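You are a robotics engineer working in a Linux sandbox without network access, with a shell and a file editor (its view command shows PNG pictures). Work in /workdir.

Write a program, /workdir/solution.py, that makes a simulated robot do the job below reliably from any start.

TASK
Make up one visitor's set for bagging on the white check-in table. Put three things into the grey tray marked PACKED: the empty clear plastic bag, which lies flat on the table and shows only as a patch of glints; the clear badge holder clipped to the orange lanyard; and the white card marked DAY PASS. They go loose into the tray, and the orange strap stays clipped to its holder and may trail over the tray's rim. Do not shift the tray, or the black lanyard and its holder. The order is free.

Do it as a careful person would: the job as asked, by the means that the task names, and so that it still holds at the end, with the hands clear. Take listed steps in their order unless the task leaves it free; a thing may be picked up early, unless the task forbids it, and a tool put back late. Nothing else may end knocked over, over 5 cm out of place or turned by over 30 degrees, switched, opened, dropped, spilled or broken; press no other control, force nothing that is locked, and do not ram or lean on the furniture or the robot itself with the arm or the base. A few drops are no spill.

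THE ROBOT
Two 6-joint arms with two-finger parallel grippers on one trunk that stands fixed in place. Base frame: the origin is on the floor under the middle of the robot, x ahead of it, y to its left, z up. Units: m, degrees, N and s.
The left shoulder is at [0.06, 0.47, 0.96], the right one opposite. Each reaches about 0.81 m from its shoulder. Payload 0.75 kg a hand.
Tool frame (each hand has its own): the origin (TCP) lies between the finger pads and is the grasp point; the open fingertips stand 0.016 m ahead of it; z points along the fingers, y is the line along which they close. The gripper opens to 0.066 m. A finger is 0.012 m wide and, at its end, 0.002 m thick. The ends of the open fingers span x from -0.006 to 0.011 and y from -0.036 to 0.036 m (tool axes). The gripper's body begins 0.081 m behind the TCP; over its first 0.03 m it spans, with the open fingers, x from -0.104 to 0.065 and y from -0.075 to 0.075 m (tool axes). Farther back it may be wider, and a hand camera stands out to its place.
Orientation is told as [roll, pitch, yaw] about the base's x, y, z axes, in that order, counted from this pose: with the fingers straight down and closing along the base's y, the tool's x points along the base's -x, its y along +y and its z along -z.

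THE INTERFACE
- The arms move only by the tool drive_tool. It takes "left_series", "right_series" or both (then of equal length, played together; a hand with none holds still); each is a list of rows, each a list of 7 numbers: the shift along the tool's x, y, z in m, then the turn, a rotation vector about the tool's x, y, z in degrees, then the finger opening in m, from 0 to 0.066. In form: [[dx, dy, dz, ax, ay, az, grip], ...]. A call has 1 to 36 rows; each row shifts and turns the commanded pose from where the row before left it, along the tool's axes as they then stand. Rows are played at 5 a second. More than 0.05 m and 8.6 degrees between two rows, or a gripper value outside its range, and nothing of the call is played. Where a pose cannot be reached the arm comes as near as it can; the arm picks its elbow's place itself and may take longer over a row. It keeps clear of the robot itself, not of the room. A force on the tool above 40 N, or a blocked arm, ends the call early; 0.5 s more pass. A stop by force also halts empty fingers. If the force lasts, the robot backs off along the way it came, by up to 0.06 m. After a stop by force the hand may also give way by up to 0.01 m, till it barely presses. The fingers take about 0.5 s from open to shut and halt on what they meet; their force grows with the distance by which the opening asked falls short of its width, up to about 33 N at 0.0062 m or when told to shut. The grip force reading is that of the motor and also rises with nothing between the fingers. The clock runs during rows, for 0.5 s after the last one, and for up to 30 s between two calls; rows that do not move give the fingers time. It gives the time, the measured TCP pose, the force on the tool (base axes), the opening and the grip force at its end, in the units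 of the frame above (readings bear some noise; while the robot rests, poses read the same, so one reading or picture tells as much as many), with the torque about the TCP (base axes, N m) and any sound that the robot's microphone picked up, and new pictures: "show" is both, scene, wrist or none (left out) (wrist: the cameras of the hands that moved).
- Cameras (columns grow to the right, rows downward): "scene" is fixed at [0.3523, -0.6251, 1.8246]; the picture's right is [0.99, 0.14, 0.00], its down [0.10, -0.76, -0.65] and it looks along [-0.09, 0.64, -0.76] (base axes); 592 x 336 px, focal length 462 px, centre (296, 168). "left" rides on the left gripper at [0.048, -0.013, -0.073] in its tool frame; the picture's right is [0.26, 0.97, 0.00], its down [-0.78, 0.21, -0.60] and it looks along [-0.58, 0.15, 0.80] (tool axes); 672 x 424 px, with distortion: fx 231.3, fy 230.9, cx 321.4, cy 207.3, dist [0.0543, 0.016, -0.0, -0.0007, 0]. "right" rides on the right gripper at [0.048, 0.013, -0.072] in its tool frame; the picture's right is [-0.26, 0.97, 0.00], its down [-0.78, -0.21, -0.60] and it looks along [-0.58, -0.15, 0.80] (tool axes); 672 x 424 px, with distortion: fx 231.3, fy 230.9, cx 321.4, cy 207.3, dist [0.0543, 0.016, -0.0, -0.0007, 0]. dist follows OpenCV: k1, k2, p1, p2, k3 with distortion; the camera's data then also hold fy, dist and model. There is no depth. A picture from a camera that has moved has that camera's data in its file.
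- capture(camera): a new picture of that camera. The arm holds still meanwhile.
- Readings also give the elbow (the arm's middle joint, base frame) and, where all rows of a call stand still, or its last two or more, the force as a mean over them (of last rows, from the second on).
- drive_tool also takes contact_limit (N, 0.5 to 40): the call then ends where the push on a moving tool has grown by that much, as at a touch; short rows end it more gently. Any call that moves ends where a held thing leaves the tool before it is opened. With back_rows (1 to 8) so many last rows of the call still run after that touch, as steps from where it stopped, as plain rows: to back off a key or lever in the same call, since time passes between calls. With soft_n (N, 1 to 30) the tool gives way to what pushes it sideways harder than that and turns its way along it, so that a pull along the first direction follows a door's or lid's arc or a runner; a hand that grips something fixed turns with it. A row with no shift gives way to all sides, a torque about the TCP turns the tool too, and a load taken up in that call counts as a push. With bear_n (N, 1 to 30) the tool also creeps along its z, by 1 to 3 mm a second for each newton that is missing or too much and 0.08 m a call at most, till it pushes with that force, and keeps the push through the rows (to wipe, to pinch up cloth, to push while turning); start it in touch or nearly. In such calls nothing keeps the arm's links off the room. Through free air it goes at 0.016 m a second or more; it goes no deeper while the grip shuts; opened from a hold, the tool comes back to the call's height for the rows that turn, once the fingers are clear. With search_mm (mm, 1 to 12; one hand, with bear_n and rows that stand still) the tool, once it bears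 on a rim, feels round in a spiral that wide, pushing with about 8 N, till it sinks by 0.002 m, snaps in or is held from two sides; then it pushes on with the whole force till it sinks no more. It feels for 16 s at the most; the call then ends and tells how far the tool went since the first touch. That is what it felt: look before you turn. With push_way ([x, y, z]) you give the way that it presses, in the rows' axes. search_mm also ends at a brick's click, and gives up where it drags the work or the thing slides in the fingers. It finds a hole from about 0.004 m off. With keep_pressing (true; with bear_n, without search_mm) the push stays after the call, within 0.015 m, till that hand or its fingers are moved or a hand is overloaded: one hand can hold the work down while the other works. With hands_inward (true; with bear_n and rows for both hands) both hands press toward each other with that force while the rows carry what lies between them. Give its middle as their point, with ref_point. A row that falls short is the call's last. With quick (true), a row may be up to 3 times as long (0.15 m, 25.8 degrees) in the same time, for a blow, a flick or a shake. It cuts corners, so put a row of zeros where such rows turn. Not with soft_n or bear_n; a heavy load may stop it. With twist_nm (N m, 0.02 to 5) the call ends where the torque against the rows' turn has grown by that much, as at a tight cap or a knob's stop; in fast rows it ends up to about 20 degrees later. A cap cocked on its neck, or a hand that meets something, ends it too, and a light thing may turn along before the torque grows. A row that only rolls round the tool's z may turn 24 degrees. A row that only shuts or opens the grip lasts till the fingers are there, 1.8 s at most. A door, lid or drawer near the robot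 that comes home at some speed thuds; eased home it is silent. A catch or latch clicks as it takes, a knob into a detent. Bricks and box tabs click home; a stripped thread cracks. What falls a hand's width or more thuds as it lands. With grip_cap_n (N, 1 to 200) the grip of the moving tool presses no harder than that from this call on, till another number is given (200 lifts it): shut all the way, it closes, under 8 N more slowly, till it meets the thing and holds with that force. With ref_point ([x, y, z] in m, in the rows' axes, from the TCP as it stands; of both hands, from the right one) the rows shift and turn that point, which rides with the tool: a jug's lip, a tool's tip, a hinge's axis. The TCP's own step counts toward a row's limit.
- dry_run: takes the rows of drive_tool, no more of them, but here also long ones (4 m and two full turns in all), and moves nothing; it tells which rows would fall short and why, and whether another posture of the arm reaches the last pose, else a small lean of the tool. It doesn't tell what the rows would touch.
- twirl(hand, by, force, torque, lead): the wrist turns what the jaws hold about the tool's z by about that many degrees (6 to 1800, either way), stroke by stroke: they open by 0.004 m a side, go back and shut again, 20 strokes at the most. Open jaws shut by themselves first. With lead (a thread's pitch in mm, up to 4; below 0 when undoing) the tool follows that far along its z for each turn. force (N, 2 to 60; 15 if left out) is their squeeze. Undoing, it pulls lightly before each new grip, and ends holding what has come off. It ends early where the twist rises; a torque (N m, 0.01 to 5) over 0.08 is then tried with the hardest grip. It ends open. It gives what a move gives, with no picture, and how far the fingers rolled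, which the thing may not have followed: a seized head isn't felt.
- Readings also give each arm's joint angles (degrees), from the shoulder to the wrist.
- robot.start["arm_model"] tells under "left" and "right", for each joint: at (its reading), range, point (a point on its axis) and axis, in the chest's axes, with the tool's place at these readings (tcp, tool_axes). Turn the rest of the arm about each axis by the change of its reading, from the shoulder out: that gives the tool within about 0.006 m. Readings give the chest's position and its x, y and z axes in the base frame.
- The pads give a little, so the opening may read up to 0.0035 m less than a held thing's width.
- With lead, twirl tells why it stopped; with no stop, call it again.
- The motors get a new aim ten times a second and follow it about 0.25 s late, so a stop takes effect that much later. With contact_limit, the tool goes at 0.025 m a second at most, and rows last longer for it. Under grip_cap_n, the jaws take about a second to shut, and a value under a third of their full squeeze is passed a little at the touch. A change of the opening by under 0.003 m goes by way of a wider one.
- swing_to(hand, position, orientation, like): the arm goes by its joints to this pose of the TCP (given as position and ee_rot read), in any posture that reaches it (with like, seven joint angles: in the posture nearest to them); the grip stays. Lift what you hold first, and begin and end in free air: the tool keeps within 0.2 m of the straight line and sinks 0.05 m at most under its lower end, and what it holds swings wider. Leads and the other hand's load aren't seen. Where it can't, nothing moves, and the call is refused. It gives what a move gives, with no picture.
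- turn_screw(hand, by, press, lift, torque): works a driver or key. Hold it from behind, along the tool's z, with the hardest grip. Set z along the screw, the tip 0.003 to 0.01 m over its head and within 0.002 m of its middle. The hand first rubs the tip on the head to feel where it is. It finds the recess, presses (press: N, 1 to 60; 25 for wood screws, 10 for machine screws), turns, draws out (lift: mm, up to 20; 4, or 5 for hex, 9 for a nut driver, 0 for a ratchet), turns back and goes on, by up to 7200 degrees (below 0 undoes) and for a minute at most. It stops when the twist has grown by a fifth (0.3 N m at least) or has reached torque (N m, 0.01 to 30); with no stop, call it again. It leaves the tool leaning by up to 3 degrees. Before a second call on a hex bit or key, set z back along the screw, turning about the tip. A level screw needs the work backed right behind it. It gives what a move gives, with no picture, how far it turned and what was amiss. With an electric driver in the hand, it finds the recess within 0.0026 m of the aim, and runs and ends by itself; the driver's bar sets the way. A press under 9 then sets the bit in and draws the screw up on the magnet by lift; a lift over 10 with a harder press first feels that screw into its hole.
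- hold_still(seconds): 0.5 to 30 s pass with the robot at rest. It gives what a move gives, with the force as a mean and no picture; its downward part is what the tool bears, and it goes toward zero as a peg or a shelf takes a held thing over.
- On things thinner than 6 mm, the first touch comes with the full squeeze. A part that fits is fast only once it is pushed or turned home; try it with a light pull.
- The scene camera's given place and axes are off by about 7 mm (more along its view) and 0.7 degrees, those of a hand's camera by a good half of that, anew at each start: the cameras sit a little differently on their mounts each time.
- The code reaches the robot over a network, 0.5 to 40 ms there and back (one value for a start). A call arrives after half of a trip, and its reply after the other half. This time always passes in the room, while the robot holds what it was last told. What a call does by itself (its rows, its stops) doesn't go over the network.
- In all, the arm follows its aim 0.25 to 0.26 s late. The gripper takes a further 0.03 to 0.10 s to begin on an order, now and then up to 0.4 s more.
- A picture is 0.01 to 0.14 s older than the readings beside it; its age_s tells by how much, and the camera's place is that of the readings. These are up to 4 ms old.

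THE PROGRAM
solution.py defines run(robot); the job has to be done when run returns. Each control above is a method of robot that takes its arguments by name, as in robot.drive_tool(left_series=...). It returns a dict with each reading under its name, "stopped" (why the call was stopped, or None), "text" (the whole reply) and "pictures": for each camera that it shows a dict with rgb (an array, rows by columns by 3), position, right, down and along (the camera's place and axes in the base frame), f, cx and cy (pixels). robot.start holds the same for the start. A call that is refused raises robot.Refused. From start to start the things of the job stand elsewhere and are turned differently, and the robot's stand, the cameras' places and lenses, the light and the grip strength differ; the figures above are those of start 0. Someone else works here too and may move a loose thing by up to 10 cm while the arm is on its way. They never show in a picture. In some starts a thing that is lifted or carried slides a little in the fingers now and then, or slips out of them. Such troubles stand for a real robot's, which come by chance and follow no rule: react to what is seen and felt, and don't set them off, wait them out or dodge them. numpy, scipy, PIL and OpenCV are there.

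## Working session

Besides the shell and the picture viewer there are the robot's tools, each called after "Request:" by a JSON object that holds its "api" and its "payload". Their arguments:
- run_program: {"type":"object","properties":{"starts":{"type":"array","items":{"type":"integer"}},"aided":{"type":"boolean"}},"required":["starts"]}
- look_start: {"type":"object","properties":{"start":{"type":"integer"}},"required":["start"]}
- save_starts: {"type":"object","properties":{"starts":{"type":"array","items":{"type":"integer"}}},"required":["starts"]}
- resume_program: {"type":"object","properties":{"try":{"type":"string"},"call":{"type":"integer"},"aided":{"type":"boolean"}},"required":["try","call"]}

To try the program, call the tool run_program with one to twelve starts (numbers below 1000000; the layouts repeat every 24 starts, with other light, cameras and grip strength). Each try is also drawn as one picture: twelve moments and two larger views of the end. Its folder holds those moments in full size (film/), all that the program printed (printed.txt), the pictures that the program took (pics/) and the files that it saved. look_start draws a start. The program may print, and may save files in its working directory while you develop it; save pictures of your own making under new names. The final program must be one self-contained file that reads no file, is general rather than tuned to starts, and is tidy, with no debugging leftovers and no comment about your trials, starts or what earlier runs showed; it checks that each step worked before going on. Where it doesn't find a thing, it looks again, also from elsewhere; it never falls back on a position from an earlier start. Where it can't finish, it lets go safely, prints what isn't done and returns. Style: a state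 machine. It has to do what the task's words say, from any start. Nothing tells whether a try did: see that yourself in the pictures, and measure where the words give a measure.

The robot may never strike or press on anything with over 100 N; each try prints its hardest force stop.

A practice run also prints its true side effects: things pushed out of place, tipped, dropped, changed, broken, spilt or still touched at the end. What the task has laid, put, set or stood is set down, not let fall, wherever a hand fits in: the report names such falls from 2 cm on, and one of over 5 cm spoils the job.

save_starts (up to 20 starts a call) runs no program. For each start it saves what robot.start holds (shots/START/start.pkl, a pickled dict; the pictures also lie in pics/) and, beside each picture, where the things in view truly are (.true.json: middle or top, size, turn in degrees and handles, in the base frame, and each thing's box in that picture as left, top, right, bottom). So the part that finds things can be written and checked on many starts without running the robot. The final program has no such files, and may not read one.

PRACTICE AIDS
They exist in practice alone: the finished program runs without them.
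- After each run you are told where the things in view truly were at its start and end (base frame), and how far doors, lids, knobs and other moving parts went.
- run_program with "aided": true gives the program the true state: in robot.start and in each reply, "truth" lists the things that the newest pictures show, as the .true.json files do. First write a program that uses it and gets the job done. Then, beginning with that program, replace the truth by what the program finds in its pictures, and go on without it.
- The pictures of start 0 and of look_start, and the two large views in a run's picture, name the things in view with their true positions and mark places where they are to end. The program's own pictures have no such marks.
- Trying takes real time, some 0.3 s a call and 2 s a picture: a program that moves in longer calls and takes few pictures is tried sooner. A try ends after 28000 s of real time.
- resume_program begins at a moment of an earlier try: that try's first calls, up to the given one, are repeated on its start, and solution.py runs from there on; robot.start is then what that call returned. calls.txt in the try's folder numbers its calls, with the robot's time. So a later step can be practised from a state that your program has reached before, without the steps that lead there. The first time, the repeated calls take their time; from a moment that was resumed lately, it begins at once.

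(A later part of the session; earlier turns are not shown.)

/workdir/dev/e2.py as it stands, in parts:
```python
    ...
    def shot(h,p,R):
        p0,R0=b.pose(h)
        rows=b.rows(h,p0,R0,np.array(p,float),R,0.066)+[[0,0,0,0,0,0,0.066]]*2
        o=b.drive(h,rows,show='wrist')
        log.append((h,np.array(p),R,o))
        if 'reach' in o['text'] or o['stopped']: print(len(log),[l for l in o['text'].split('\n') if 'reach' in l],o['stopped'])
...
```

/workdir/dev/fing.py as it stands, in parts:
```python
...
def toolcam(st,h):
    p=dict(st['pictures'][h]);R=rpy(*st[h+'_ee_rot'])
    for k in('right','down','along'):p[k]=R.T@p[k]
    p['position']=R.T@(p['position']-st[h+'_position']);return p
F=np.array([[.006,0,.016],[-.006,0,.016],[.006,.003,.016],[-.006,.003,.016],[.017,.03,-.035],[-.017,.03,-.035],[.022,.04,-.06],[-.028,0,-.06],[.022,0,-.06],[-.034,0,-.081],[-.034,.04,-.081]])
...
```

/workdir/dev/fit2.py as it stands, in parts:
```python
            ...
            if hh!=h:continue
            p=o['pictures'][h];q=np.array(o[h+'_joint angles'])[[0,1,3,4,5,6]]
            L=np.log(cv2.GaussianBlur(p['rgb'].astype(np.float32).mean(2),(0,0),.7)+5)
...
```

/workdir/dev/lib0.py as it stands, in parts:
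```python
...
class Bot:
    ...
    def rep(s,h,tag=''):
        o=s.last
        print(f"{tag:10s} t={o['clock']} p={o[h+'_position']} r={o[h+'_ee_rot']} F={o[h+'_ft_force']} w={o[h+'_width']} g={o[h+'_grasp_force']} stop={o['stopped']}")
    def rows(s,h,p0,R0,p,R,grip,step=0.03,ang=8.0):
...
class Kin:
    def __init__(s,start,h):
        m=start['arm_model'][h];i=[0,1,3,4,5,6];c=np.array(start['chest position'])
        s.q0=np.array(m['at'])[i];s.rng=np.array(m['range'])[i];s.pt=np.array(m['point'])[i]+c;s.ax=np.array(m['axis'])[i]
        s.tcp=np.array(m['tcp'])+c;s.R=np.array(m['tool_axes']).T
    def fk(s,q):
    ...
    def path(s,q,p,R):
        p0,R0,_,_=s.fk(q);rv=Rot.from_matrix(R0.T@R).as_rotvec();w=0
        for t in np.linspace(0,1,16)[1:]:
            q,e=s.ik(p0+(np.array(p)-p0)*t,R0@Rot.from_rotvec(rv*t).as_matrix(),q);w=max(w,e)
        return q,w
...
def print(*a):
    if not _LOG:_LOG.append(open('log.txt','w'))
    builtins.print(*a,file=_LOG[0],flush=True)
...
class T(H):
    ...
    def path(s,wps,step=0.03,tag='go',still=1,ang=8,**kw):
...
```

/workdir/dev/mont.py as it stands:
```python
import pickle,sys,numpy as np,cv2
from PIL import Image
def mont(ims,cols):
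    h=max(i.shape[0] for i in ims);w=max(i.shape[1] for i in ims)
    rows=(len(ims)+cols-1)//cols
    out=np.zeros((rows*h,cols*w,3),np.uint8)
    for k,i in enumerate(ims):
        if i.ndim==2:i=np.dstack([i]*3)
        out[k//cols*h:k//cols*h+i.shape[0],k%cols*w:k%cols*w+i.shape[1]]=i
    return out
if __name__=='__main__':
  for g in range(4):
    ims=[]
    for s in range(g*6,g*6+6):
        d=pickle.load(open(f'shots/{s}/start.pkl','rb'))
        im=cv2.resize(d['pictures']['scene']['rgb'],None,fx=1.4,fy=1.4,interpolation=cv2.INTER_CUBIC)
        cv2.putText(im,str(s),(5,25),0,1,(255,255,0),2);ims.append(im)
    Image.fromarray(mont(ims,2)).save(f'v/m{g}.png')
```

```bash
cd /workdir; mkdir -p src; cat > src/p1.py <<'E'
"""Pack a visitor's set: day pass, plastic bag and badge holder go into the grey tray.

The card is slid over the table's edge and pinched there, the bag is pinched up from the
table, and the holder is carried by the crimp of its orange lanyard. Every picture refines
one joint estimate of the things' places and of the errors of the arms and the cameras.
"""
import itertools
from collections import namedtuple

import cv2
import numpy as np

HANDS = ("left", "right")
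UP = np.array([0.0, 0.0, 1.0])
DEG = np.pi / 180

# The things, in metres.
SIZES = {"card": (0.127, 0.076), "holder": (0.104, 0.072), "bag": (0.147, 0.100),
         "tray": (0.260, 0.200)}
TABLE_HEIGHT = 0.94
TRAY_HEIGHT = 0.05
TRAY_FLOOR = 0.003

# The gripper, in its tool frame. Finger points count y outward from the finger's inner face.
FULLY_OPEN = 0.066
TIP = 0.016
FINGER_EDGES = np.array([[[0.0115, 0.0165, -0.0095], [0.006, 0.003, 0.016]],
                         [[0.006, 0.001, 0.016], [-0.006, 0.001, 0.016]],
                         [[-0.006, 0.001, 0.016], [-0.009, 0.001, -0.0095]]])
FINGER_HULL = np.array([[0.006, 0.0, 0.016], [-0.006, 0.0, 0.016], [0.006, 0.003, 0.016],
                        [-0.006, 0.003, 0.016], [0.017, 0.03, -0.035], [-0.014, 0.03, -0.035],
                        [0.031, 0.004, -0.06], [0.031, 0.02, -0.06], [-0.018, 0.0, -0.06],
                        [-0.022, 0.0, -0.081], [-0.022, 0.04, -0.081]])


# ---------------------------------------------------------------- geometry

def rotation(vector):
    return cv2.Rodrigues(np.asarray(vector, float))[0]


def rotation_vector(matrix):
    return cv2.Rodrigues(np.ascontiguousarray(matrix))[0].ravel()


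def pose(position, axes):
    """The 4 x 4 matrix of a frame."""
    frame = np.eye(4)
    frame[:3, :3], frame[:3, 3] = axes, position
    return frame


def inverse(frame):
    return pose(-frame[:3, :3].T @ frame[:3, 3], frame[:3, :3].T)


def apply(frame, points):
    return np.asarray(points, float) @ frame[:3, :3].T + frame[:3, 3]


def shifted(frame, shift):
    return pose(frame[:3, 3] + shift, frame[:3, :3])


def blend(start, end, part):
    turn = rotation_vector(start[:3, :3].T @ end[:3, :3])
    return pose(start[:3, 3] + part * (end[:3, 3] - start[:3, 3]),
                start[:3, :3] @ rotation(part * turn))


def heading(angle):
    return np.array([np.cos(angle), np.sin(angle), 0.0])


def bearing(vector):
    return np.arctan2(vector[1], vector[0])


def wrapped(angle, period=2 * np.pi):
    return (angle + period / 2) % period - period / 2


def downward(yaw, lean=0.0, toward=0.0):
    """Tool axes with the fingers down, turned by yaw, then leaning in the direction toward."""
    return rotation(lean * heading(toward - np.pi / 2)) @ rotation(yaw * UP) @ np.diag([-1.0, 1, -1])


def edgewise(direction, dip):
    """Tool axes with one finger above the other, pointing in a direction and down by dip."""
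    z = np.cos(dip) * heading(direction) - np.sin(dip) * UP
    x = heading(direction + np.pi / 2)
    return np.column_stack([x, np.cross(z, x), z])


class Rectangle(namedtuple("Rectangle", "centre yaw size")):
    """A level rectangle; size is along and across yaw."""

    @property
    def frame(self):
        return pose(self.centre, rotation(self.yaw * UP))

    def corners(self):
        signs = np.array([[1, -1, 0], [1, 1, 0], [-1, 1, 0], [-1, -1, 0]])
        return apply(self.frame, signs * [self.size[0] / 2, self.size[1] / 2, 0])

    def distance(self, points):
        """How far points lie outside, seen from above; negative inside."""
        over = np.abs(apply(inverse(self.frame), points)[..., :2]) - np.array(self.size) / 2
        return np.linalg.norm(np.maximum(over, 0), axis=-1) + np.minimum(over.max(axis=-1), 0)


class Kinematics:
    """The six moving joints of one arm."""

    JOINTS = [0, 1, 3, 4, 5, 6]

    def __init__(self, start, hand):
        model = start["arm_model"][hand]
        chest = np.array(start["chest position"])
        self.at = np.array(model["at"])[self.JOINTS] * DEG
        self.low, self.high = np.array(model["range"])[self.JOINTS].T * DEG
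        self.points = np.array(model["point"])[self.JOINTS] + chest
        self.axes = np.array(model["axis"])[self.JOINTS]
        self.home = pose(model["tcp"] + chest, rotation(rotation_vector(
            np.array(model["tool_axes"]).T @ downward(0))) @ downward(0))
        self.shoulder = self.points[1]

    def chain(self, joints):
        """The tool's pose, and a point and the axis of every joint."""
        turn, shift, points, axes = np.eye(3), np.zeros(3), [], []
        for point, axis, angle in zip(self.points, self.axes, joints - self.at):
            points.append(turn @ point + shift)
            axes.append(turn @ axis)
            turn = turn @ rotation(axis * angle)
            shift = points[-1] - turn @ point
        return pose(shift, turn) @ self.home, np.array(points), np.array(axes)

    def solve(self, target, joints):
        """The joint angles near the given ones that reach target, or None."""
        for _ in range(40):
            tool, points, axes = self.chain(joints)
            error = np.r_[target[:3, 3] - tool[:3, 3],
                          0.2 * rotation_vector(target[:3, :3] @ tool[:3, :3].T)]
            if np.linalg.norm(error) < 2e-4:
                return joints
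            slope = np.vstack([np.cross(axes, tool[:3, 3] - points).T, 0.2 * axes.T])
            step = np.linalg.solve(slope.T @ slope + 2e-5 * np.eye(6), slope.T @ error)
            joints = joints + step * min(1.0, 0.3 / np.abs(step).max())
        return None


Reading = namedtuple("Reading", "tool joints width squeeze")


def read_arm(reply, hand):
    roll, pitch, yaw = np.array(reply[hand + "_ee_rot"]) * DEG
    axes = rotation(yaw * UP) @ rotation([0, pitch, 0]) @ rotation([roll, 0, 0]) @ downward(0)
    return Reading(pose(reply[hand + "_position"], axes),
                   np.array(reply[hand + "_joint angles"])[Kinematics.JOINTS] * DEG,
                   reply[hand + "_width"], reply[hand + "_grasp_force"])


def on_finger(points, side, width):
    """Finger points in the tool frame, for the finger on that side (1 or -1) of the opening."""
    return (points + [0, width / 2, 0]) * [1, side, 1]

E
cat > src/p2.py <<'E'

# ---------------------------------------------------------------- pictures

def blurred(image, sigma):
    return cv2.GaussianBlur(image.astype(np.float32), (0, 0), sigma)


def disc(radius):
    return cv2.getStructuringElement(cv2.MORPH_ELLIPSE, (2 * radius + 1, 2 * radius + 1))


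def grown(mask, radius):
    return cv2.dilate(mask.astype(np.uint8), disc(radius)) > 0


def sample(image, pixels):
    """The image's values at a grid of pixel places; zero outside it."""
    return cv2.remap(image.astype(np.float32), pixels.astype(np.float32), None, cv2.INTER_LINEAR)


class Shot:
    """A picture, the readings beside it, and the feature images drawn from it."""

    def __init__(self, name, picture, readings):
        self.name, self.readings = name, dict(readings)
        self.read_camera = pose(picture["position"], np.column_stack(
            [picture["right"], picture["down"], picture["along"]]))
        self.focal = np.array([picture["f"], picture.get("fy", picture["f"])])
        self.middle = np.array([picture["cx"], picture["cy"]])
        self.distortion = picture.get("dist", np.zeros(5))
        self.rgb = np.asarray(picture["rgb"], np.float32)
        red, green, blue = np.moveaxis(blurred(self.rgb, 0.8) + 6, 2, 0)
        self.light = np.log((red + green + blue) / 3)
        self.tint = blurred(np.log(blue / green), 0.8)
        self.orange = (red > 2.4 * blue) & (red > 1.4 * green) & (red > 70)
        self.clear = np.ones(red.shape, bool)

    def project(self, camera, points):
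        local = apply(inverse(camera), points)
        x, y = np.moveaxis(np.clip(local[..., :2] / np.maximum(local[..., 2:], 1e-4), -4, 4), -1, 0)
        k1, k2, p1, p2, k3 = self.distortion
        r2 = x * x + y * y
        scale = 1 + r2 * (k1 + r2 * (k2 + r2 * k3))
        bent = np.stack([x * scale + 2 * p1 * x * y + p2 * (r2 + 2 * x * x),
                         y * scale + p1 * (r2 + 2 * y * y) + 2 * p2 * x * y], axis=-1)
        return bent * self.focal + self.middle


class Plan:
    """A square piece of a picture redrawn as seen from straight above; columns are x, rows y."""

    def __init__(self, shot, camera, centre, radius, cell):
        self.centre, self.cell, self.half = np.asarray(centre, float), cell, int(radius / cell)
        steps = np.arange(-self.half, self.half + 1) * cell
        x, y = np.meshgrid(steps, steps)
        self.points = np.dstack([x, y, np.zeros_like(x)]) + self.centre
        self.pixels = shot.project(camera, self.points)
        self.seen = self.of(shot.clear) > 0.99

    def of(self, image):
        return sample(image, self.pixels)

    def turned_steps(self, feature, usable, yaws):
        """For each yaw: the feature's steps along and across it and where they count, in a
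        plan turned by that yaw."""
        image = blurred(self.of(feature), 0.7)
        kernel = np.array([[-1, 0, 0, 0, 1]], np.float32)
        layers = np.dstack([cv2.filter2D(image, -1, kernel), cv2.filter2D(image, -1, kernel.T),
                            ~grown(~usable, 3)]).astype(np.float32)
        for yaw in yaws:
            matrix = cv2.getRotationMatrix2D((self.half, self.half), yaw / DEG, 1)
            dx, dy, counts = cv2.split(cv2.warpAffine(layers, matrix, image.shape))
            cos, sin = np.float32([np.cos(yaw), np.sin(yaw)])
            yield yaw, cos * dx + sin * dy, cos * dy - sin * dx, counts

    def place(self, yaw, column, row):
        """The base-frame point of a cell of the plan turned by yaw."""
        return self.centre + rotation(yaw * UP) @ [column - self.half, row - self.half, 0] * self.cell

    def rectangles(self, feature, usable, size_at, contrast, slack):
        """Rectangles whose inside is higher in the feature, as (score, rectangle), best first.

        A side that shows counts for a rectangle, one that should show and doesn't counts
        against it, and a hidden one is left out. A full outline scores 1.
        """
        found, reach = [], 2 * round(slack / self.cell) + 1
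        for yaw, along, across, counts in self.turned_steps(feature, usable, np.arange(0, 180, 4) * DEG):
            size = size_at(yaw)
            length, width = (round(side / self.cell / 2) for side in size)
            total = 0
            for axis, step, other, offset, span in ((1, along, across, length, width),
                                                    (0, across, along, width, length)):
                side_shape = (1, 2 * span + 1) if axis else (2 * span + 1, 1)
                slack_shape = (1, reach) if axis else (reach, 1)
                for sign in (1, -1):
                    vote = (np.clip((sign * step - np.abs(other)) / contrast, 0, 1) - 0.35) * counts
                    side = cv2.boxFilter(vote, -1, side_shape, normalize=False, borderType=cv2.BORDER_CONSTANT)
                    side = 0.9 * cv2.dilate(side, np.ones(slack_shape, np.uint8)) + 0.1 * side
                    total = total + np.roll(side, sign * offset, axis)
            inner = total[width:-width, length:-length]
            _, best, _, (column, row) = cv2.minMaxLoc(inner)
            centre = self.place(yaw, column + length, row + width)
            found.append((best / (2.6 * (length + width)), Rectangle(centre, yaw, size)))
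        return sorted(found, key=lambda item: -item[0])


# ---------------------------------------------------------------- the estimate

class World:
    """A Kalman filter over the places of the table, tray, card and holder, the cameras' seats
    on their mounts and the offsets of the arms' joints, fed with outlines found in pictures."""

    MOUNT = [0.004] * 3 + [0.4 * DEG] * 3
    OFFSETS = np.array([1.2, 0.6, 0.7, 3.0, 2.0, 3.5]) * DEG
    LOOSE = [0.1, 0.1, 0.5]
    SPREADS = {"scene": [0.007, 0.007, 0.012] + [0.7 * DEG] * 3, "left": MOUNT, "right": MOUNT,
               "left joints": OFFSETS, "right joints": OFFSETS, "height": [0.005],
               "edge": [0.1, 0.5], "tray": LOOSE, "card": LOOSE, "holder": LOOSE}
    CONTRAST = {"fingers": 0.35, "edge": 0.15, "tray": 0.15, "card": 0.025, "holder": 0.025}

    def __init__(self, start):
        self.kinematics = {hand: Kinematics(start, hand) for hand in HANDS}
        ends = np.cumsum([len(spread) for spread in self.SPREADS.values()])
        self.slot = {name: np.arange(end - len(spread), end)
                     for (name, spread), end in zip(self.SPREADS.items(), ends)}
        self.state = np.zeros(ends[-1])
        self.covariance = np.diag(np.concatenate(list(self.SPREADS.values())) ** 2)
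        self.state[self.slot["height"]] = TABLE_HEIGHT

    def part(self, name, state=None):
        return (self.state if state is None else state)[self.slot[name]]

    @property
    def height(self):
        return self.part("height")[0]

    def table(self, state=None):
        """The table's frame: on its near edge, x pointing onto the table."""
        x, yaw = self.part("edge", state)
        return pose([x, 0, self.part("height", state)[0]], rotation(yaw * UP))

    def inset(self, points):
        """How far points lie inside the table's near edge."""
        return apply(inverse(self.table()), points)[..., 0]

    def thing(self, name, state=None):
        x, y, yaw = self.part(name, state)
        return Rectangle(np.array([x, y, self.part("height", state)[0]]), yaw, SIZES[name])

    def correction(self, hand, joints, state=None):
        """What turns a read pose of the hand into its true pose."""
        chain = self.kinematics[hand].chain
        return chain(joints + self.part(hand + " joints", state))[0] @ inverse(chain(joints)[0])

    def tool(self, hand, reading, state=None):
        return self.correction(hand, reading.joints, state) @ reading.tool

    def camera(self, shot, state=None):
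        seat = self.part(shot.name, state)
        camera = shot.read_camera @ pose(seat[:3], rotation(seat[3:]))
        if shot.name in HANDS:
            return self.correction(shot.name, shot.readings[shot.name].joints, state) @ camera
        return camera

    def plan(self, shot, centre, radius, cell, above=0.0):
        return Plan(shot, self.camera(shot), [centre[0], centre[1], self.height + above], radius, cell)

    def mask_robot(self, shot):
        """Mark the parts of a picture that the robot itself hides."""
        camera, hidden = self.camera(shot), np.zeros(shot.clear.shape, np.uint8)

        def hide(points):
            outline = cv2.convexHull(shot.project(camera, points).astype(np.int32))
            cv2.fillConvexPoly(hidden, outline, 1)

        for hand in HANDS if shot.name == "scene" else [shot.name]:
            reading = shot.readings[hand]
            tool = self.tool(hand, reading)
            for side in (1, -1):
                hide(apply(tool, on_finger(FINGER_HULL, side, reading.width)))
            if shot.name == "scene":
                for box in BODY_BOXES:
                    hide(apply(tool, list(itertools.product(*box))))
                links = self.kinematics[hand].chain(reading.joints)[1][[1, 2, 4, 5]]
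                padding = 0.03 * np.array(list(itertools.product((1, -1), repeat=3)))
                for near, far in zip(links, links[1:]):
                    hide(np.vstack([near + padding, far + padding]))
        shot.clear = ~grown(hidden, 5)

    def outline(self, name, shot, viewpoint, state):
        """The lines of an outline as seen from viewpoint, each with the higher side on its left."""
        if name == "fingers":
            reading = shot.readings[shot.name]
            lines = [on_finger(FINGER_EDGES, side, reading.width)[:, ::-side] for side in (1, -1)]
            return apply(self.tool(shot.name, reading, state), np.vstack(lines))
        if name == "edge":
            ends = np.array([[0, y, 0] for y in np.linspace(0.6, -0.45, 6)])
            return apply(self.table(state), np.stack([ends[:-1], ends[1:]], axis=1))
        corners = self.thing(name, state).corners()
        lines = np.stack([corners, np.roll(corners, -1, axis=0)], axis=1)
        if name == "tray":
            hidden_foot = np.cross(lines[:, 1] - lines[:, 0], viewpoint - lines[:, 0])[:, 2] > 0
            lines[hidden_foot] += TRAY_HEIGHT * UP
            return lines[:, ::-1]
        return lines + (0.002 * UP if name == "holder" else 0)

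    @staticmethod
    def slope(function, state, columns):
        """The function's value and its derivative by the given columns of the state."""
        value = function(state)
        slope = np.zeros((len(value), len(state)))
        for column in columns:
            nudged = state.copy()
            nudged[column] += 1e-5
            slope[:, column] = (function(nudged) - value) / 1e-5
        return value, slope

    def fuse(self, misfit, columns, mean, covariance, state, tolerance):
        """Combine a prior with misfits given in standard deviations; those far beyond the
        tolerance count little. Returns the state, its covariance and the cost."""
        information = np.linalg.inv(covariance)
        for _ in range(2):
            value, slope = self.slope(misfit, state, columns)
            step = np.zeros(len(state))
            for scale in (8, 4, 2, 1, 1, 1):
                weighted = slope.T / (1 + ((value + slope @ step) / (scale * tolerance)) ** 2) ** 2
                posterior = np.linalg.inv(information + weighted @ slope)
                step = posterior @ (information @ (mean - state) - weighted @ value)
            state = state + step
        squares = misfit(state) ** 2
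        cost = (state - mean) @ information @ (state - mean) + np.sum(squares / (1 + squares / tolerance ** 2))
        return state, (posterior + posterior.T) / 2, cost

    def released(self, name, values):
        """State and covariance with all that is known of one thing replaced by a rough guess."""
        state, covariance, slot = self.state.copy(), self.covariance.copy(), self.slot[name]
        state[slot] = values
        covariance[slot, :] = covariance[:, slot] = 0
        covariance[slot, slot] = np.array(self.SPREADS[name]) ** 2
        return state, covariance

    def forget(self, name):
        self.state, self.covariance = self.released(name, self.part(name))

    def loosen(self, hand):
        """Allow for the joints' offsets changing a little with the posture."""
        slot = self.slot[hand + " joints"]
        self.covariance[slot, slot] += (0.12 * DEG) ** 2

    def follow(self, shot, name, guess=None, slack=0.008):
        """Fit an outline to the picture, from a fresh guess of its place or else from where it
        is believed to be. Returns the share of the outline in view that was found; the estimate
        changes only if that is most of it."""
        mean, covariance = (self.state, self.covariance) if guess is None else self.released(name, guess)
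        viewpoint = self.camera(shot)[:3, 3]
        columns = np.concatenate([self.slot[part] for part in (shot.name, shot.name + " joints", "height", name)
                                  if part in self.slot])
        parts = np.linspace(0.1, 0.9, 5 if name == "fingers" else 14)[:, None]

        def points(state, ahead=0.0):
            lines = self.outline(name, shot, viewpoint, state)[:, None]
            return (lines[:, :, 0] + (parts + ahead) * (lines[:, :, 1] - lines[:, :, 0])).reshape(-1, 3)

        def pixels(state, ahead=0.0):
            return shot.project(self.camera(shot, state), points(state, ahead))

        def tangents(state):
            ahead = pixels(state, 0.01) - pixels(state)
            return ahead / (np.linalg.norm(ahead, axis=1, keepdims=True) + 1e-9)

        per_metre = shot.focal[0] / np.linalg.norm(points(mean) - viewpoint, axis=1)
        noise = np.hypot(1.0, 0.001 * per_metre)
        if guess is None:
            left = tangents(mean) @ [[0, -1], [1, 0]]
            slope = self.slope(lambda state: np.sum(pixels(state) * left, axis=1), mean, columns)[1]
            reach = 3 * np.sqrt(np.sum(slope @ covariance * slope, axis=1))
        else:
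            reach = slack * per_metre
        usable = self.has_backdrop(name, points(mean), viewpoint)
        state = mean
        for narrowing in (1.0, 0.5, 0.15):
            radius = np.minimum(narrowing * reach + 2.5 * noise, 35)
            spots, left, in_view, found = self.seek(shot, name, pixels(state), tangents(state), radius)
            in_view &= usable
            found &= in_view
            if found.sum() < 8:
                return 0.0

            def misfit(state, spots=spots, left=left, found=found):
                return (np.sum((pixels(state) - spots) * left, axis=1) / noise)[found]

            state, posterior, cost = self.fuse(misfit, columns, mean, covariance, state, 2 + 2 * narrowing)
        share = np.sum(np.abs(misfit(state)) < 2) / in_view.sum()
        if share < 0.55:
            return share
        if guess is not None:
            before = self.state.copy()
            yaw = self.slot[name][-1]
            before[yaw] = state[yaw] + wrapped(before[yaw] - state[yaw], np.pi)
            unmoved = self.fuse(misfit, columns, before, self.covariance, state, 2.3)
            if unmoved[2] < cost + 14:
                state, posterior, _ = unmoved
        self.state, self.covariance = state, posterior
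        return share

    def has_backdrop(self, name, points, viewpoint):
        """Which points of an outline stand out against what lies behind them."""
        if name == "edge":
            return (self.inset(viewpoint) > 0) & (self.thing("tray").distance(points) > 0.06)
        if name == "tray":
            rays = points - viewpoint
            behind = viewpoint + rays * ((self.height - viewpoint[2]) / np.minimum(rays[:, 2:], -1e-3))
            return self.inset(behind) > 0.012
        return np.ones(len(points), bool)

    def seek(self, shot, name, pixels, tangents, radius):
        """Search across a line, at each of its pixels, for the step that marks it."""
        left = tangents @ [[0, -1], [1, 0]]
        offsets = np.arange(-38, 38.1, 0.5)
        across = pixels[:, None] + offsets[:, None] * left[:, None]
        feature = shot.tint if name == "holder" else shot.light
        profile = np.mean([sample(feature, across + shift * tangents[:, None]) for shift in range(-3, 4)], axis=0)
        clear = np.ones_like(shot.clear) if name == "fingers" else shot.clear
        free = sample(~grown(shot.orange, 3) & np.pad(clear[4:-4, 4:-4], 4), across) > 0.99
        offsets, free = offsets[3:-3], free[:, 6:] & free[:, :-6]
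        step = (profile[:, 6:] - profile[:, :-6]) * free
        peaks = (step >= np.roll(step, 1, axis=1)) & (step >= np.roll(step, -1, axis=1))
        peaks &= np.roll(free, 1, axis=1) & np.roll(free, -1, axis=1) & (np.abs(offsets) <= radius[:, None])
        merit = step * peaks * (1 - 0.4 * (offsets / radius[:, None]) ** 2)
        spots = pixels + offsets[merit.argmax(axis=1), None] * left
        return spots, left, free[:, len(offsets) // 2], merit.max(axis=1) > self.CONTRAST[name]

    def touched(self, hand, reading, above):
        """Learn from the fingertips resting that far above the table."""
        tips = np.vstack([on_finger(FINGER_HULL[:2], side, reading.width) for side in (1, -1)])

        def misfit(state):
            lowest = apply(self.tool(hand, reading, state), tips)[:, 2].min()
            return (lowest - above - self.part("height", state)) / 0.001

        columns = np.r_[self.slot[hand + " joints"], self.slot["height"]]
        self.state, self.covariance, _ = self.fuse(misfit, columns, self.state, self.covariance, self.state, 4)

E
sed -i 's/^FINGER_EDGES = /BODY_BOXES = [((-0.04, 0.04), (-0.078, 0.078), (-0.13, -0.081)),\n              ((-0.14, 0.0), (-0.03, 0.03), (-0.14, -0.081)),\n              ((0.03, 0.068), (-0.03, 0.03), (-0.11, -0.068))]\nFINGER_EDGES = /' src/p1.py
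cat > src/p3.py <<'E'

# ---------------------------------------------------------------- finding things

WORKSPACE = np.array([0.48, 0.05, TABLE_HEIGHT])


def find_edge(world, shot):
    """Place the table's near edge: the longest step from dark to bright in front of the robot."""
    plan = world.plan(shot, WORKSPACE, 0.55, 0.004)
    lines = []
    for yaw, along, across, counts in plan.turned_steps(shot.light, plan.seen, np.arange(-30, 31) * DEG):
        matrix = cv2.getRotationMatrix2D((plan.half, plan.half), yaw / DEG, 1)
        beyond = np.roll(cv2.warpAffine(np.exp(plan.of(shot.light)), matrix, plan.seen.shape), -4, axis=1)
        votes = np.sum(np.clip((along - np.abs(across)) / 0.4, 0, 1) * counts * beyond, axis=0)
        lines.append((votes.max(), yaw, plan.place(yaw, votes.argmax(), plan.half)))
    _, yaw, point = max(lines, key=lambda line: line[0])
    return world.follow(shot, "edge", [point[0] + point[1] * np.tan(yaw), yaw], 0.012) > 0.55


def find_tray(world, shot, near=WORKSPACE):
    """Place the tray by its dark outline, which its walls widen along the line of sight."""
    plan = world.plan(shot, near, 0.45, 0.004, TRAY_HEIGHT / 2)
    sight = plan.centre - world.camera(shot)[:3, 3]

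    def size_at(yaw):
        return SIZES["tray"] + np.abs(rotation(-yaw * UP) @ sight * TRAY_HEIGHT / sight[2])[:2]

    backdrop = world.inset(plan.points - sight * TRAY_HEIGHT / 2 / sight[2]) > 0.005
    usable = plan.seen & backdrop & (plan.of(shot.orange) < 0.1)
    score, tray = plan.rectangles(-shot.light, usable, size_at, 0.3, 0.008)[0]
    trace("tray", shot.name, score)
    return score > 0.25 and world.follow(shot, "tray", [*tray.centre[:2], tray.yaw], 0.016) > 0.55


def find_card(world, shot, near, radius, least=0.5):
    """The card as a rectangle a little brighter than what it lies on, or None."""
    plan = world.plan(shot, near, radius, 0.002)
    usable = plan.seen & (plan.of(shot.orange) < 0.1)
    score, card = plan.rectangles(shot.light, usable, lambda yaw: SIZES["card"], 0.05, 0.004)[0]
    trace("card", shot.name, score)
    if score > least and world.follow(shot, "card", [*card.centre[:2], card.yaw]) > 0.55:
        return world.thing("card")
    return None

E
cat > dev/t1.py <<'E'
import sys,pickle,json,time
sys.path.insert(0,'dev')
from mont import mont
from PIL import Image
TR=[]
def trace(*a):TR.append(a)
for f in('p1','p2','p3'):exec(compile(open(f'src/{f}.py').read(),f'src/{f}.py','exec'))
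np.set_printoptions(precision=0,suppress=True,linewidth=200)
NAMES={'card':'day pass','tray':'packed tray','holder':"orange lanyard's badge holder",'bag':'plastic bag'}
def load(s):
    st=pickle.load(open(f'shots/{s}/start.pkl','rb'));th={}
    for c in['scene','left','right']:
        for t in json.load(open(f'shots/{s}/pics/000_{c}.true.json'))['things']: th.setdefault(t['name'],t)
    w=World(st);rd={h:read_arm(st,h) for h in HANDS}
    return st,th,w,{c:Shot(c,st['pictures'][c],rd) for c in st['pictures']}
def err(r,th,n):
    if r is None:return None
    t=th[NAMES[n]];return np.r_[(r.centre-t['centre'])[:2]*1000,wrapped(r.yaw/DEG-t.get('yaw',166),180)].round().astype(int).tolist()
if __name__=='__main__':
  for s in range(40):
    st,th,w,S=load(s);sc=S['scene'];t0=time.time();TR.clear()
    w.mask_robot(sc);e=find_edge(w,sc);t=find_tray(w,sc);c=find_card(w,sc,[.45,.2],.45)
    ex=th[NAMES['holder']]['centre'][0]-.032
    out=[s,int(e),int(t),round((w.part('edge')[0]-ex)*1000),round(w.part('edge')[1]/DEG,1),err(w.thing('tray'),th,'tray'),err(c,th,'card')]
    L=S['left'];f=w.follow(L,'fingers');w.mask_robot(L);c=find_card(w,L,th['day pass']['centre'],.2,.35);a=w.follow(L,'tray');b=w.follow(L,'edge')
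    print(*out,'| %.2f %.2f %.2f'%(f,a,b),err(c,th,'card'),w.part('left joints')/DEG,[round(float(x[2]),2) for x in TR],round(time.time()-t0,1))
E
OMP_NUM_THREADS=1 python dev/t1.py
```

```text
0 1 1 -20 -2.4 [-6, -5, -89] [-6, -2, 0] | 1.00 0.00 1.00 [-3, -1, 0] [ 0. -0. -0.  1.  0. -2.] [0.7, 1.0, 0.99] 0.6
1 1 1 -41 -1.2 [-29, -9, -89] [-28, -4, -1] | 1.00 0.97 0.00 [-9, -7, -1] [ 0. -0. -0.  3. -0.  0.] [0.56, 1.0, 0.84] 0.6
2 1 1 -8 -0.0 [16, 25, 90] [-6, 31, 0] | 0.90 0.75 0.00 [-4, 5, 0] [-0.  1.  1. -1. -1.  2.] [0.66, 0.97, 0.72] 0.6
3 1 1 -5 -0.9 [-10, -3, 87] [1, -1, -1] | 1.00 1.00 0.00 None [ 0. -0. -0.  0. -1. -4.] [0.47, 0.86, 0.27] 0.5
4 1 1 -20 -0.7 [-16, -12, 90] [-15, -10, 0] | 1.00 1.00 0.00 [0, -4, 0] [ 0. -0. -0.  3. -2. -0.] [0.62, 0.99, 0.89] 0.6
5 0 1 -300 0.0 [9, -22, 90] [7, -6, 0] | 0.90 1.00 0.00 [2, -10, 0] [-3. -1. -0.  9.  1.  2.] [0.58, 0.64, 0.74] 0.6
6 1 1 0 -0.7 [15, -8, 89] [4, -7, 0] | 0.90 1.00 0.00 [-3, -6, 0] [ 0. -0. -0. -1. -2. -5.] [0.53, 1.01, 0.58] 0.6
7 1 1 -16 0.7 [-15, 6, -90] [-18, 8, 1] | 0.97 0.89 0.00 [-5, 9, 0] [-0. -1. -1.  3. -2. -1.] [0.6, 0.76, 0.96] 0.5
8 1 1 -20 -1.9 [-5, 9, -90] [-6, 7, 0] | 0.80 0.67 0.00 [0, 9, 0] [ 0. -0. -0. -0. -1.  1.] [0.52, 0.98, 0.8] 0.5
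9 1 1 -13 -1.4 [-6, -20, 90] [-2, -22, 0] | 1.00 1.00 0.00 [-103, -143, 29] [-0. -0.  0.  3. -3.  4.] [0.68, 0.99, 0.39] 0.5
10 1 1 -6 0.2 [-4, -9, -89] [-7, -7, 0] | 0.97 1.00 0.00 [-3, -6, 0] [ 0. -0. -0.  3. -1. -0.] [0.54, 0.98, 0.6] 0.5
11 1 1 3 0.1 [8, 29, -90] [6, 19, -2] | 0.93 0.88 1.00 [1, 10, -1] [-0.  0.  0. -0.  2.  1.] [0.82, 1.01, 1.01] 0.6
12 1 1 27 1.0 [43, 9, 90] [28, 8, 1] | 0.97 0.61 0.00 [14, 6, 1] [-0.  0. -0. -4. -2.  1.] [0.85, 0.94, 0.9] 0.6
13 1 1 -3 0.6 [-3, 3, -89] [-6, 6, 1] | 1.00 1.00 0.00 [-2, 5, 0] [-1. -0. -0.  1. -1.  4.] [0.5, 0.98, 0.87] 0.6
14 1 1 -20 -1.0 [-14, -17, -90] [-13, -11, -1] | 1.00 0.00 0.00 [-5, -5, -1] [ 1. -0. -0. -2. -1. -3.] [0.68, 0.99, 0.96] 0.6
15 1 1 -8 -0.8 [0, -12, 90] [-1, -11, 0] | 1.00 0.90 0.00 [1, -1, 0] [ 0. -0. -0. -1. -4.  1.] [0.69, 0.88, 0.67] 0.6
16 1 1 6 -0.1 [10, 7, 90] [8, 9, -1] | 0.97 0.96 0.00 [1, 2, -1] [-1.  0.  1. -0. -1. -0.] [0.77, 0.99, 0.46] 0.6
17 1 1 -9 -1.4 [-3, 5, 89] [1, 8, -2] | 1.00 0.64 0.00 [2, -6, -2] [-1. -0.  0.  2.  1.  4.] [0.69, 1.01, 0.79] 0.6
18 1 1 -14 -0.3 [-7, -14, -90] [-10, -12, -1] | 0.97 0.00 1.00 [-6, -8, 0] [ 1.  0.  0.  3. -0. -2.] [0.64, 1.0, 0.74] 0.6
19 1 1 31 1.1 [34, 1, 90] [20, -3, 1] | 0.93 0.85 0.00 [4, -6, 1] [-2.  1.  1.  1. -3.  1.] [0.88, 0.95, 0.72] 0.6
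20 1 1 -22 -0.9 [-7, 3, 89] [-17, 2, -1] | 0.97 0.91 0.00 [-12, -5, 0] [-0. -0. -0.  0.  0.  1.] [0.53, 0.76, 0.59] 0.6
21 1 1 -16 -0.8 [-16, -12, 89] [-9, -5, -1] | 1.00 0.97 0.00 [-7, -1, -1] [ 1. -0. -0. -4. -1. -3.] [0.75, 0.97, 0.49] 0.6
22 1 1 -26 0.6 [0, -5, -90] [-25, 1, 2] | 1.00 0.79 0.00 [-6, 2, 1] [-0.  0.  0.  2. -0.  3.] [0.62, 0.59, 0.99] 0.5
23 1 1 -1 -0.2 [19, 6, 90] [-1, 12, 0] | 0.93 0.56 0.00 [-3, 1, 1] [-0. -0. -0.  1. -1. -0.] [0.49, 0.99, 0.7] 0.5
24 1 1 -9 -0.4 [7, -6, 90] [-6, -5, -1] | 0.80 0.95 0.00 [0, -1, -1] [ 0. -0. -0.  0. -2.  1.] [0.47, 0.98, 0.84] 0.5
25 1 1 -15 0.5 [-12, 17, -89] [-118, -406, 78] | 1.00 0.97 0.00 [-1, -3, -1] [-1. -0. -0.  2. -0. -1.] [0.96, 0.56, 0.84] 0.5
26 1 1 6 0.3 [27, -10, -89] [4, -9, 0] | 1.00 0.48 0.00 [1, -4, 0] [ 0.  0.  0. -0. -0.  0.] [0.69, 1.0, 0.66] 0.5
27 1 1 -7 0.6 [9, -3, 90] [-10, 7, 0] | 1.00 0.00 0.00 [-5, 8, 0] [ 0. -0. -0. -0. -0. -1.] [0.54, 0.97, 0.65] 0.5
28 1 1 -15 -0.3 [6, -11, 89] [-12, -8, 0] | 0.93 1.00 0.00 [3, -7, 0] [-1. -0. -0.  2. -3.  1.] [0.54, 0.98, 0.92] 0.5
29 1 1 -22 -1.7 [-12, -35, 89] [-10, -20, -1] | 0.90 1.00 0.00 [-4, -17, -1] [-1. -0. -0.  8.  2.  3.] [0.49, 1.0, 0.7] 0.6
30 1 1 -13 -1.2 [-10, -5, 89] [-7, -4, -1] | 0.73 1.00 0.00 [-4, -5, 0] [ 1. -0. -0. -1. -0. -6.] [0.53, 1.01, 0.75] 0.5
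31 0 1 -250 0.0 [4, -36, -89] [-2, -17, 0] | 0.97 0.52 0.00 [-5, -1, 1] [ 0.  0.  0.  3. -2.  0.] [0.71, 0.99, 0.82] 0.5
32 1 1 -20 -1.3 [-17, -4, 90] [-14, -1, -1] | 0.93 0.79 0.00 [-7, -1, -1] [ 1. -0. -0.  1. -1. -1.] [0.51, 0.67, 0.98] 0.6
33 1 1 -4 0.1 [-1, -18, -89] [-5, -16, 1] | 0.80 0.68 0.00 [-200, 111, 34] [-0.  0. -0.  4.  4.  5.] [0.65, 0.99, 0.38] 0.5
34 1 1 -3 0.6 [-1, -8, -89] [-5, -6, 0] | 0.87 0.73 1.00 [-2, -5, 0] [-1.  0.  0.  2. -1.  0.] [0.55, 0.98, 0.9] 0.6
35 1 1 12 -0.2 [32, -3, 89] [15, -4, -1] | 0.93 0.42 1.00 [4, -2, -1] [-1.  0.  0.  1. -0.  1.] [0.82, 1.0, 1.01] 0.6
36 1 1 1 -0.1 [5, -12, -90] [4, -13, 1] | 0.90 0.48 0.00 [4, -3, 0] [ 0.  0.  0. -2. -1.  2.] [0.65, 0.98, 0.82] 0.5
37 1 1 -9 -0.2 [-9, 5, -90] [-7, 8, 0] | 0.97 0.00 0.00 [-3, 5, 0] [-0.  0.  0.  1.  0.  3.] [0.7, 0.99, 0.87] 0.6
38 1 1 -6 -0.5 [-17, -14, 89] [-5, -11, -1] | 1.00 0.00 0.00 [-2, -3, -1] [ 1. -0. -0. -2. -1. -3.] [0.47, 0.99, 0.95] 0.6
39 1 1 6 0.3 [30, -21, -90] [9, -22, 0] | 0.90 0.89 0.00 [7, -3, 0] [-0. -0. -0. -2. -5.  3.] [0.71, 0.98, 0.7] 0.6
```

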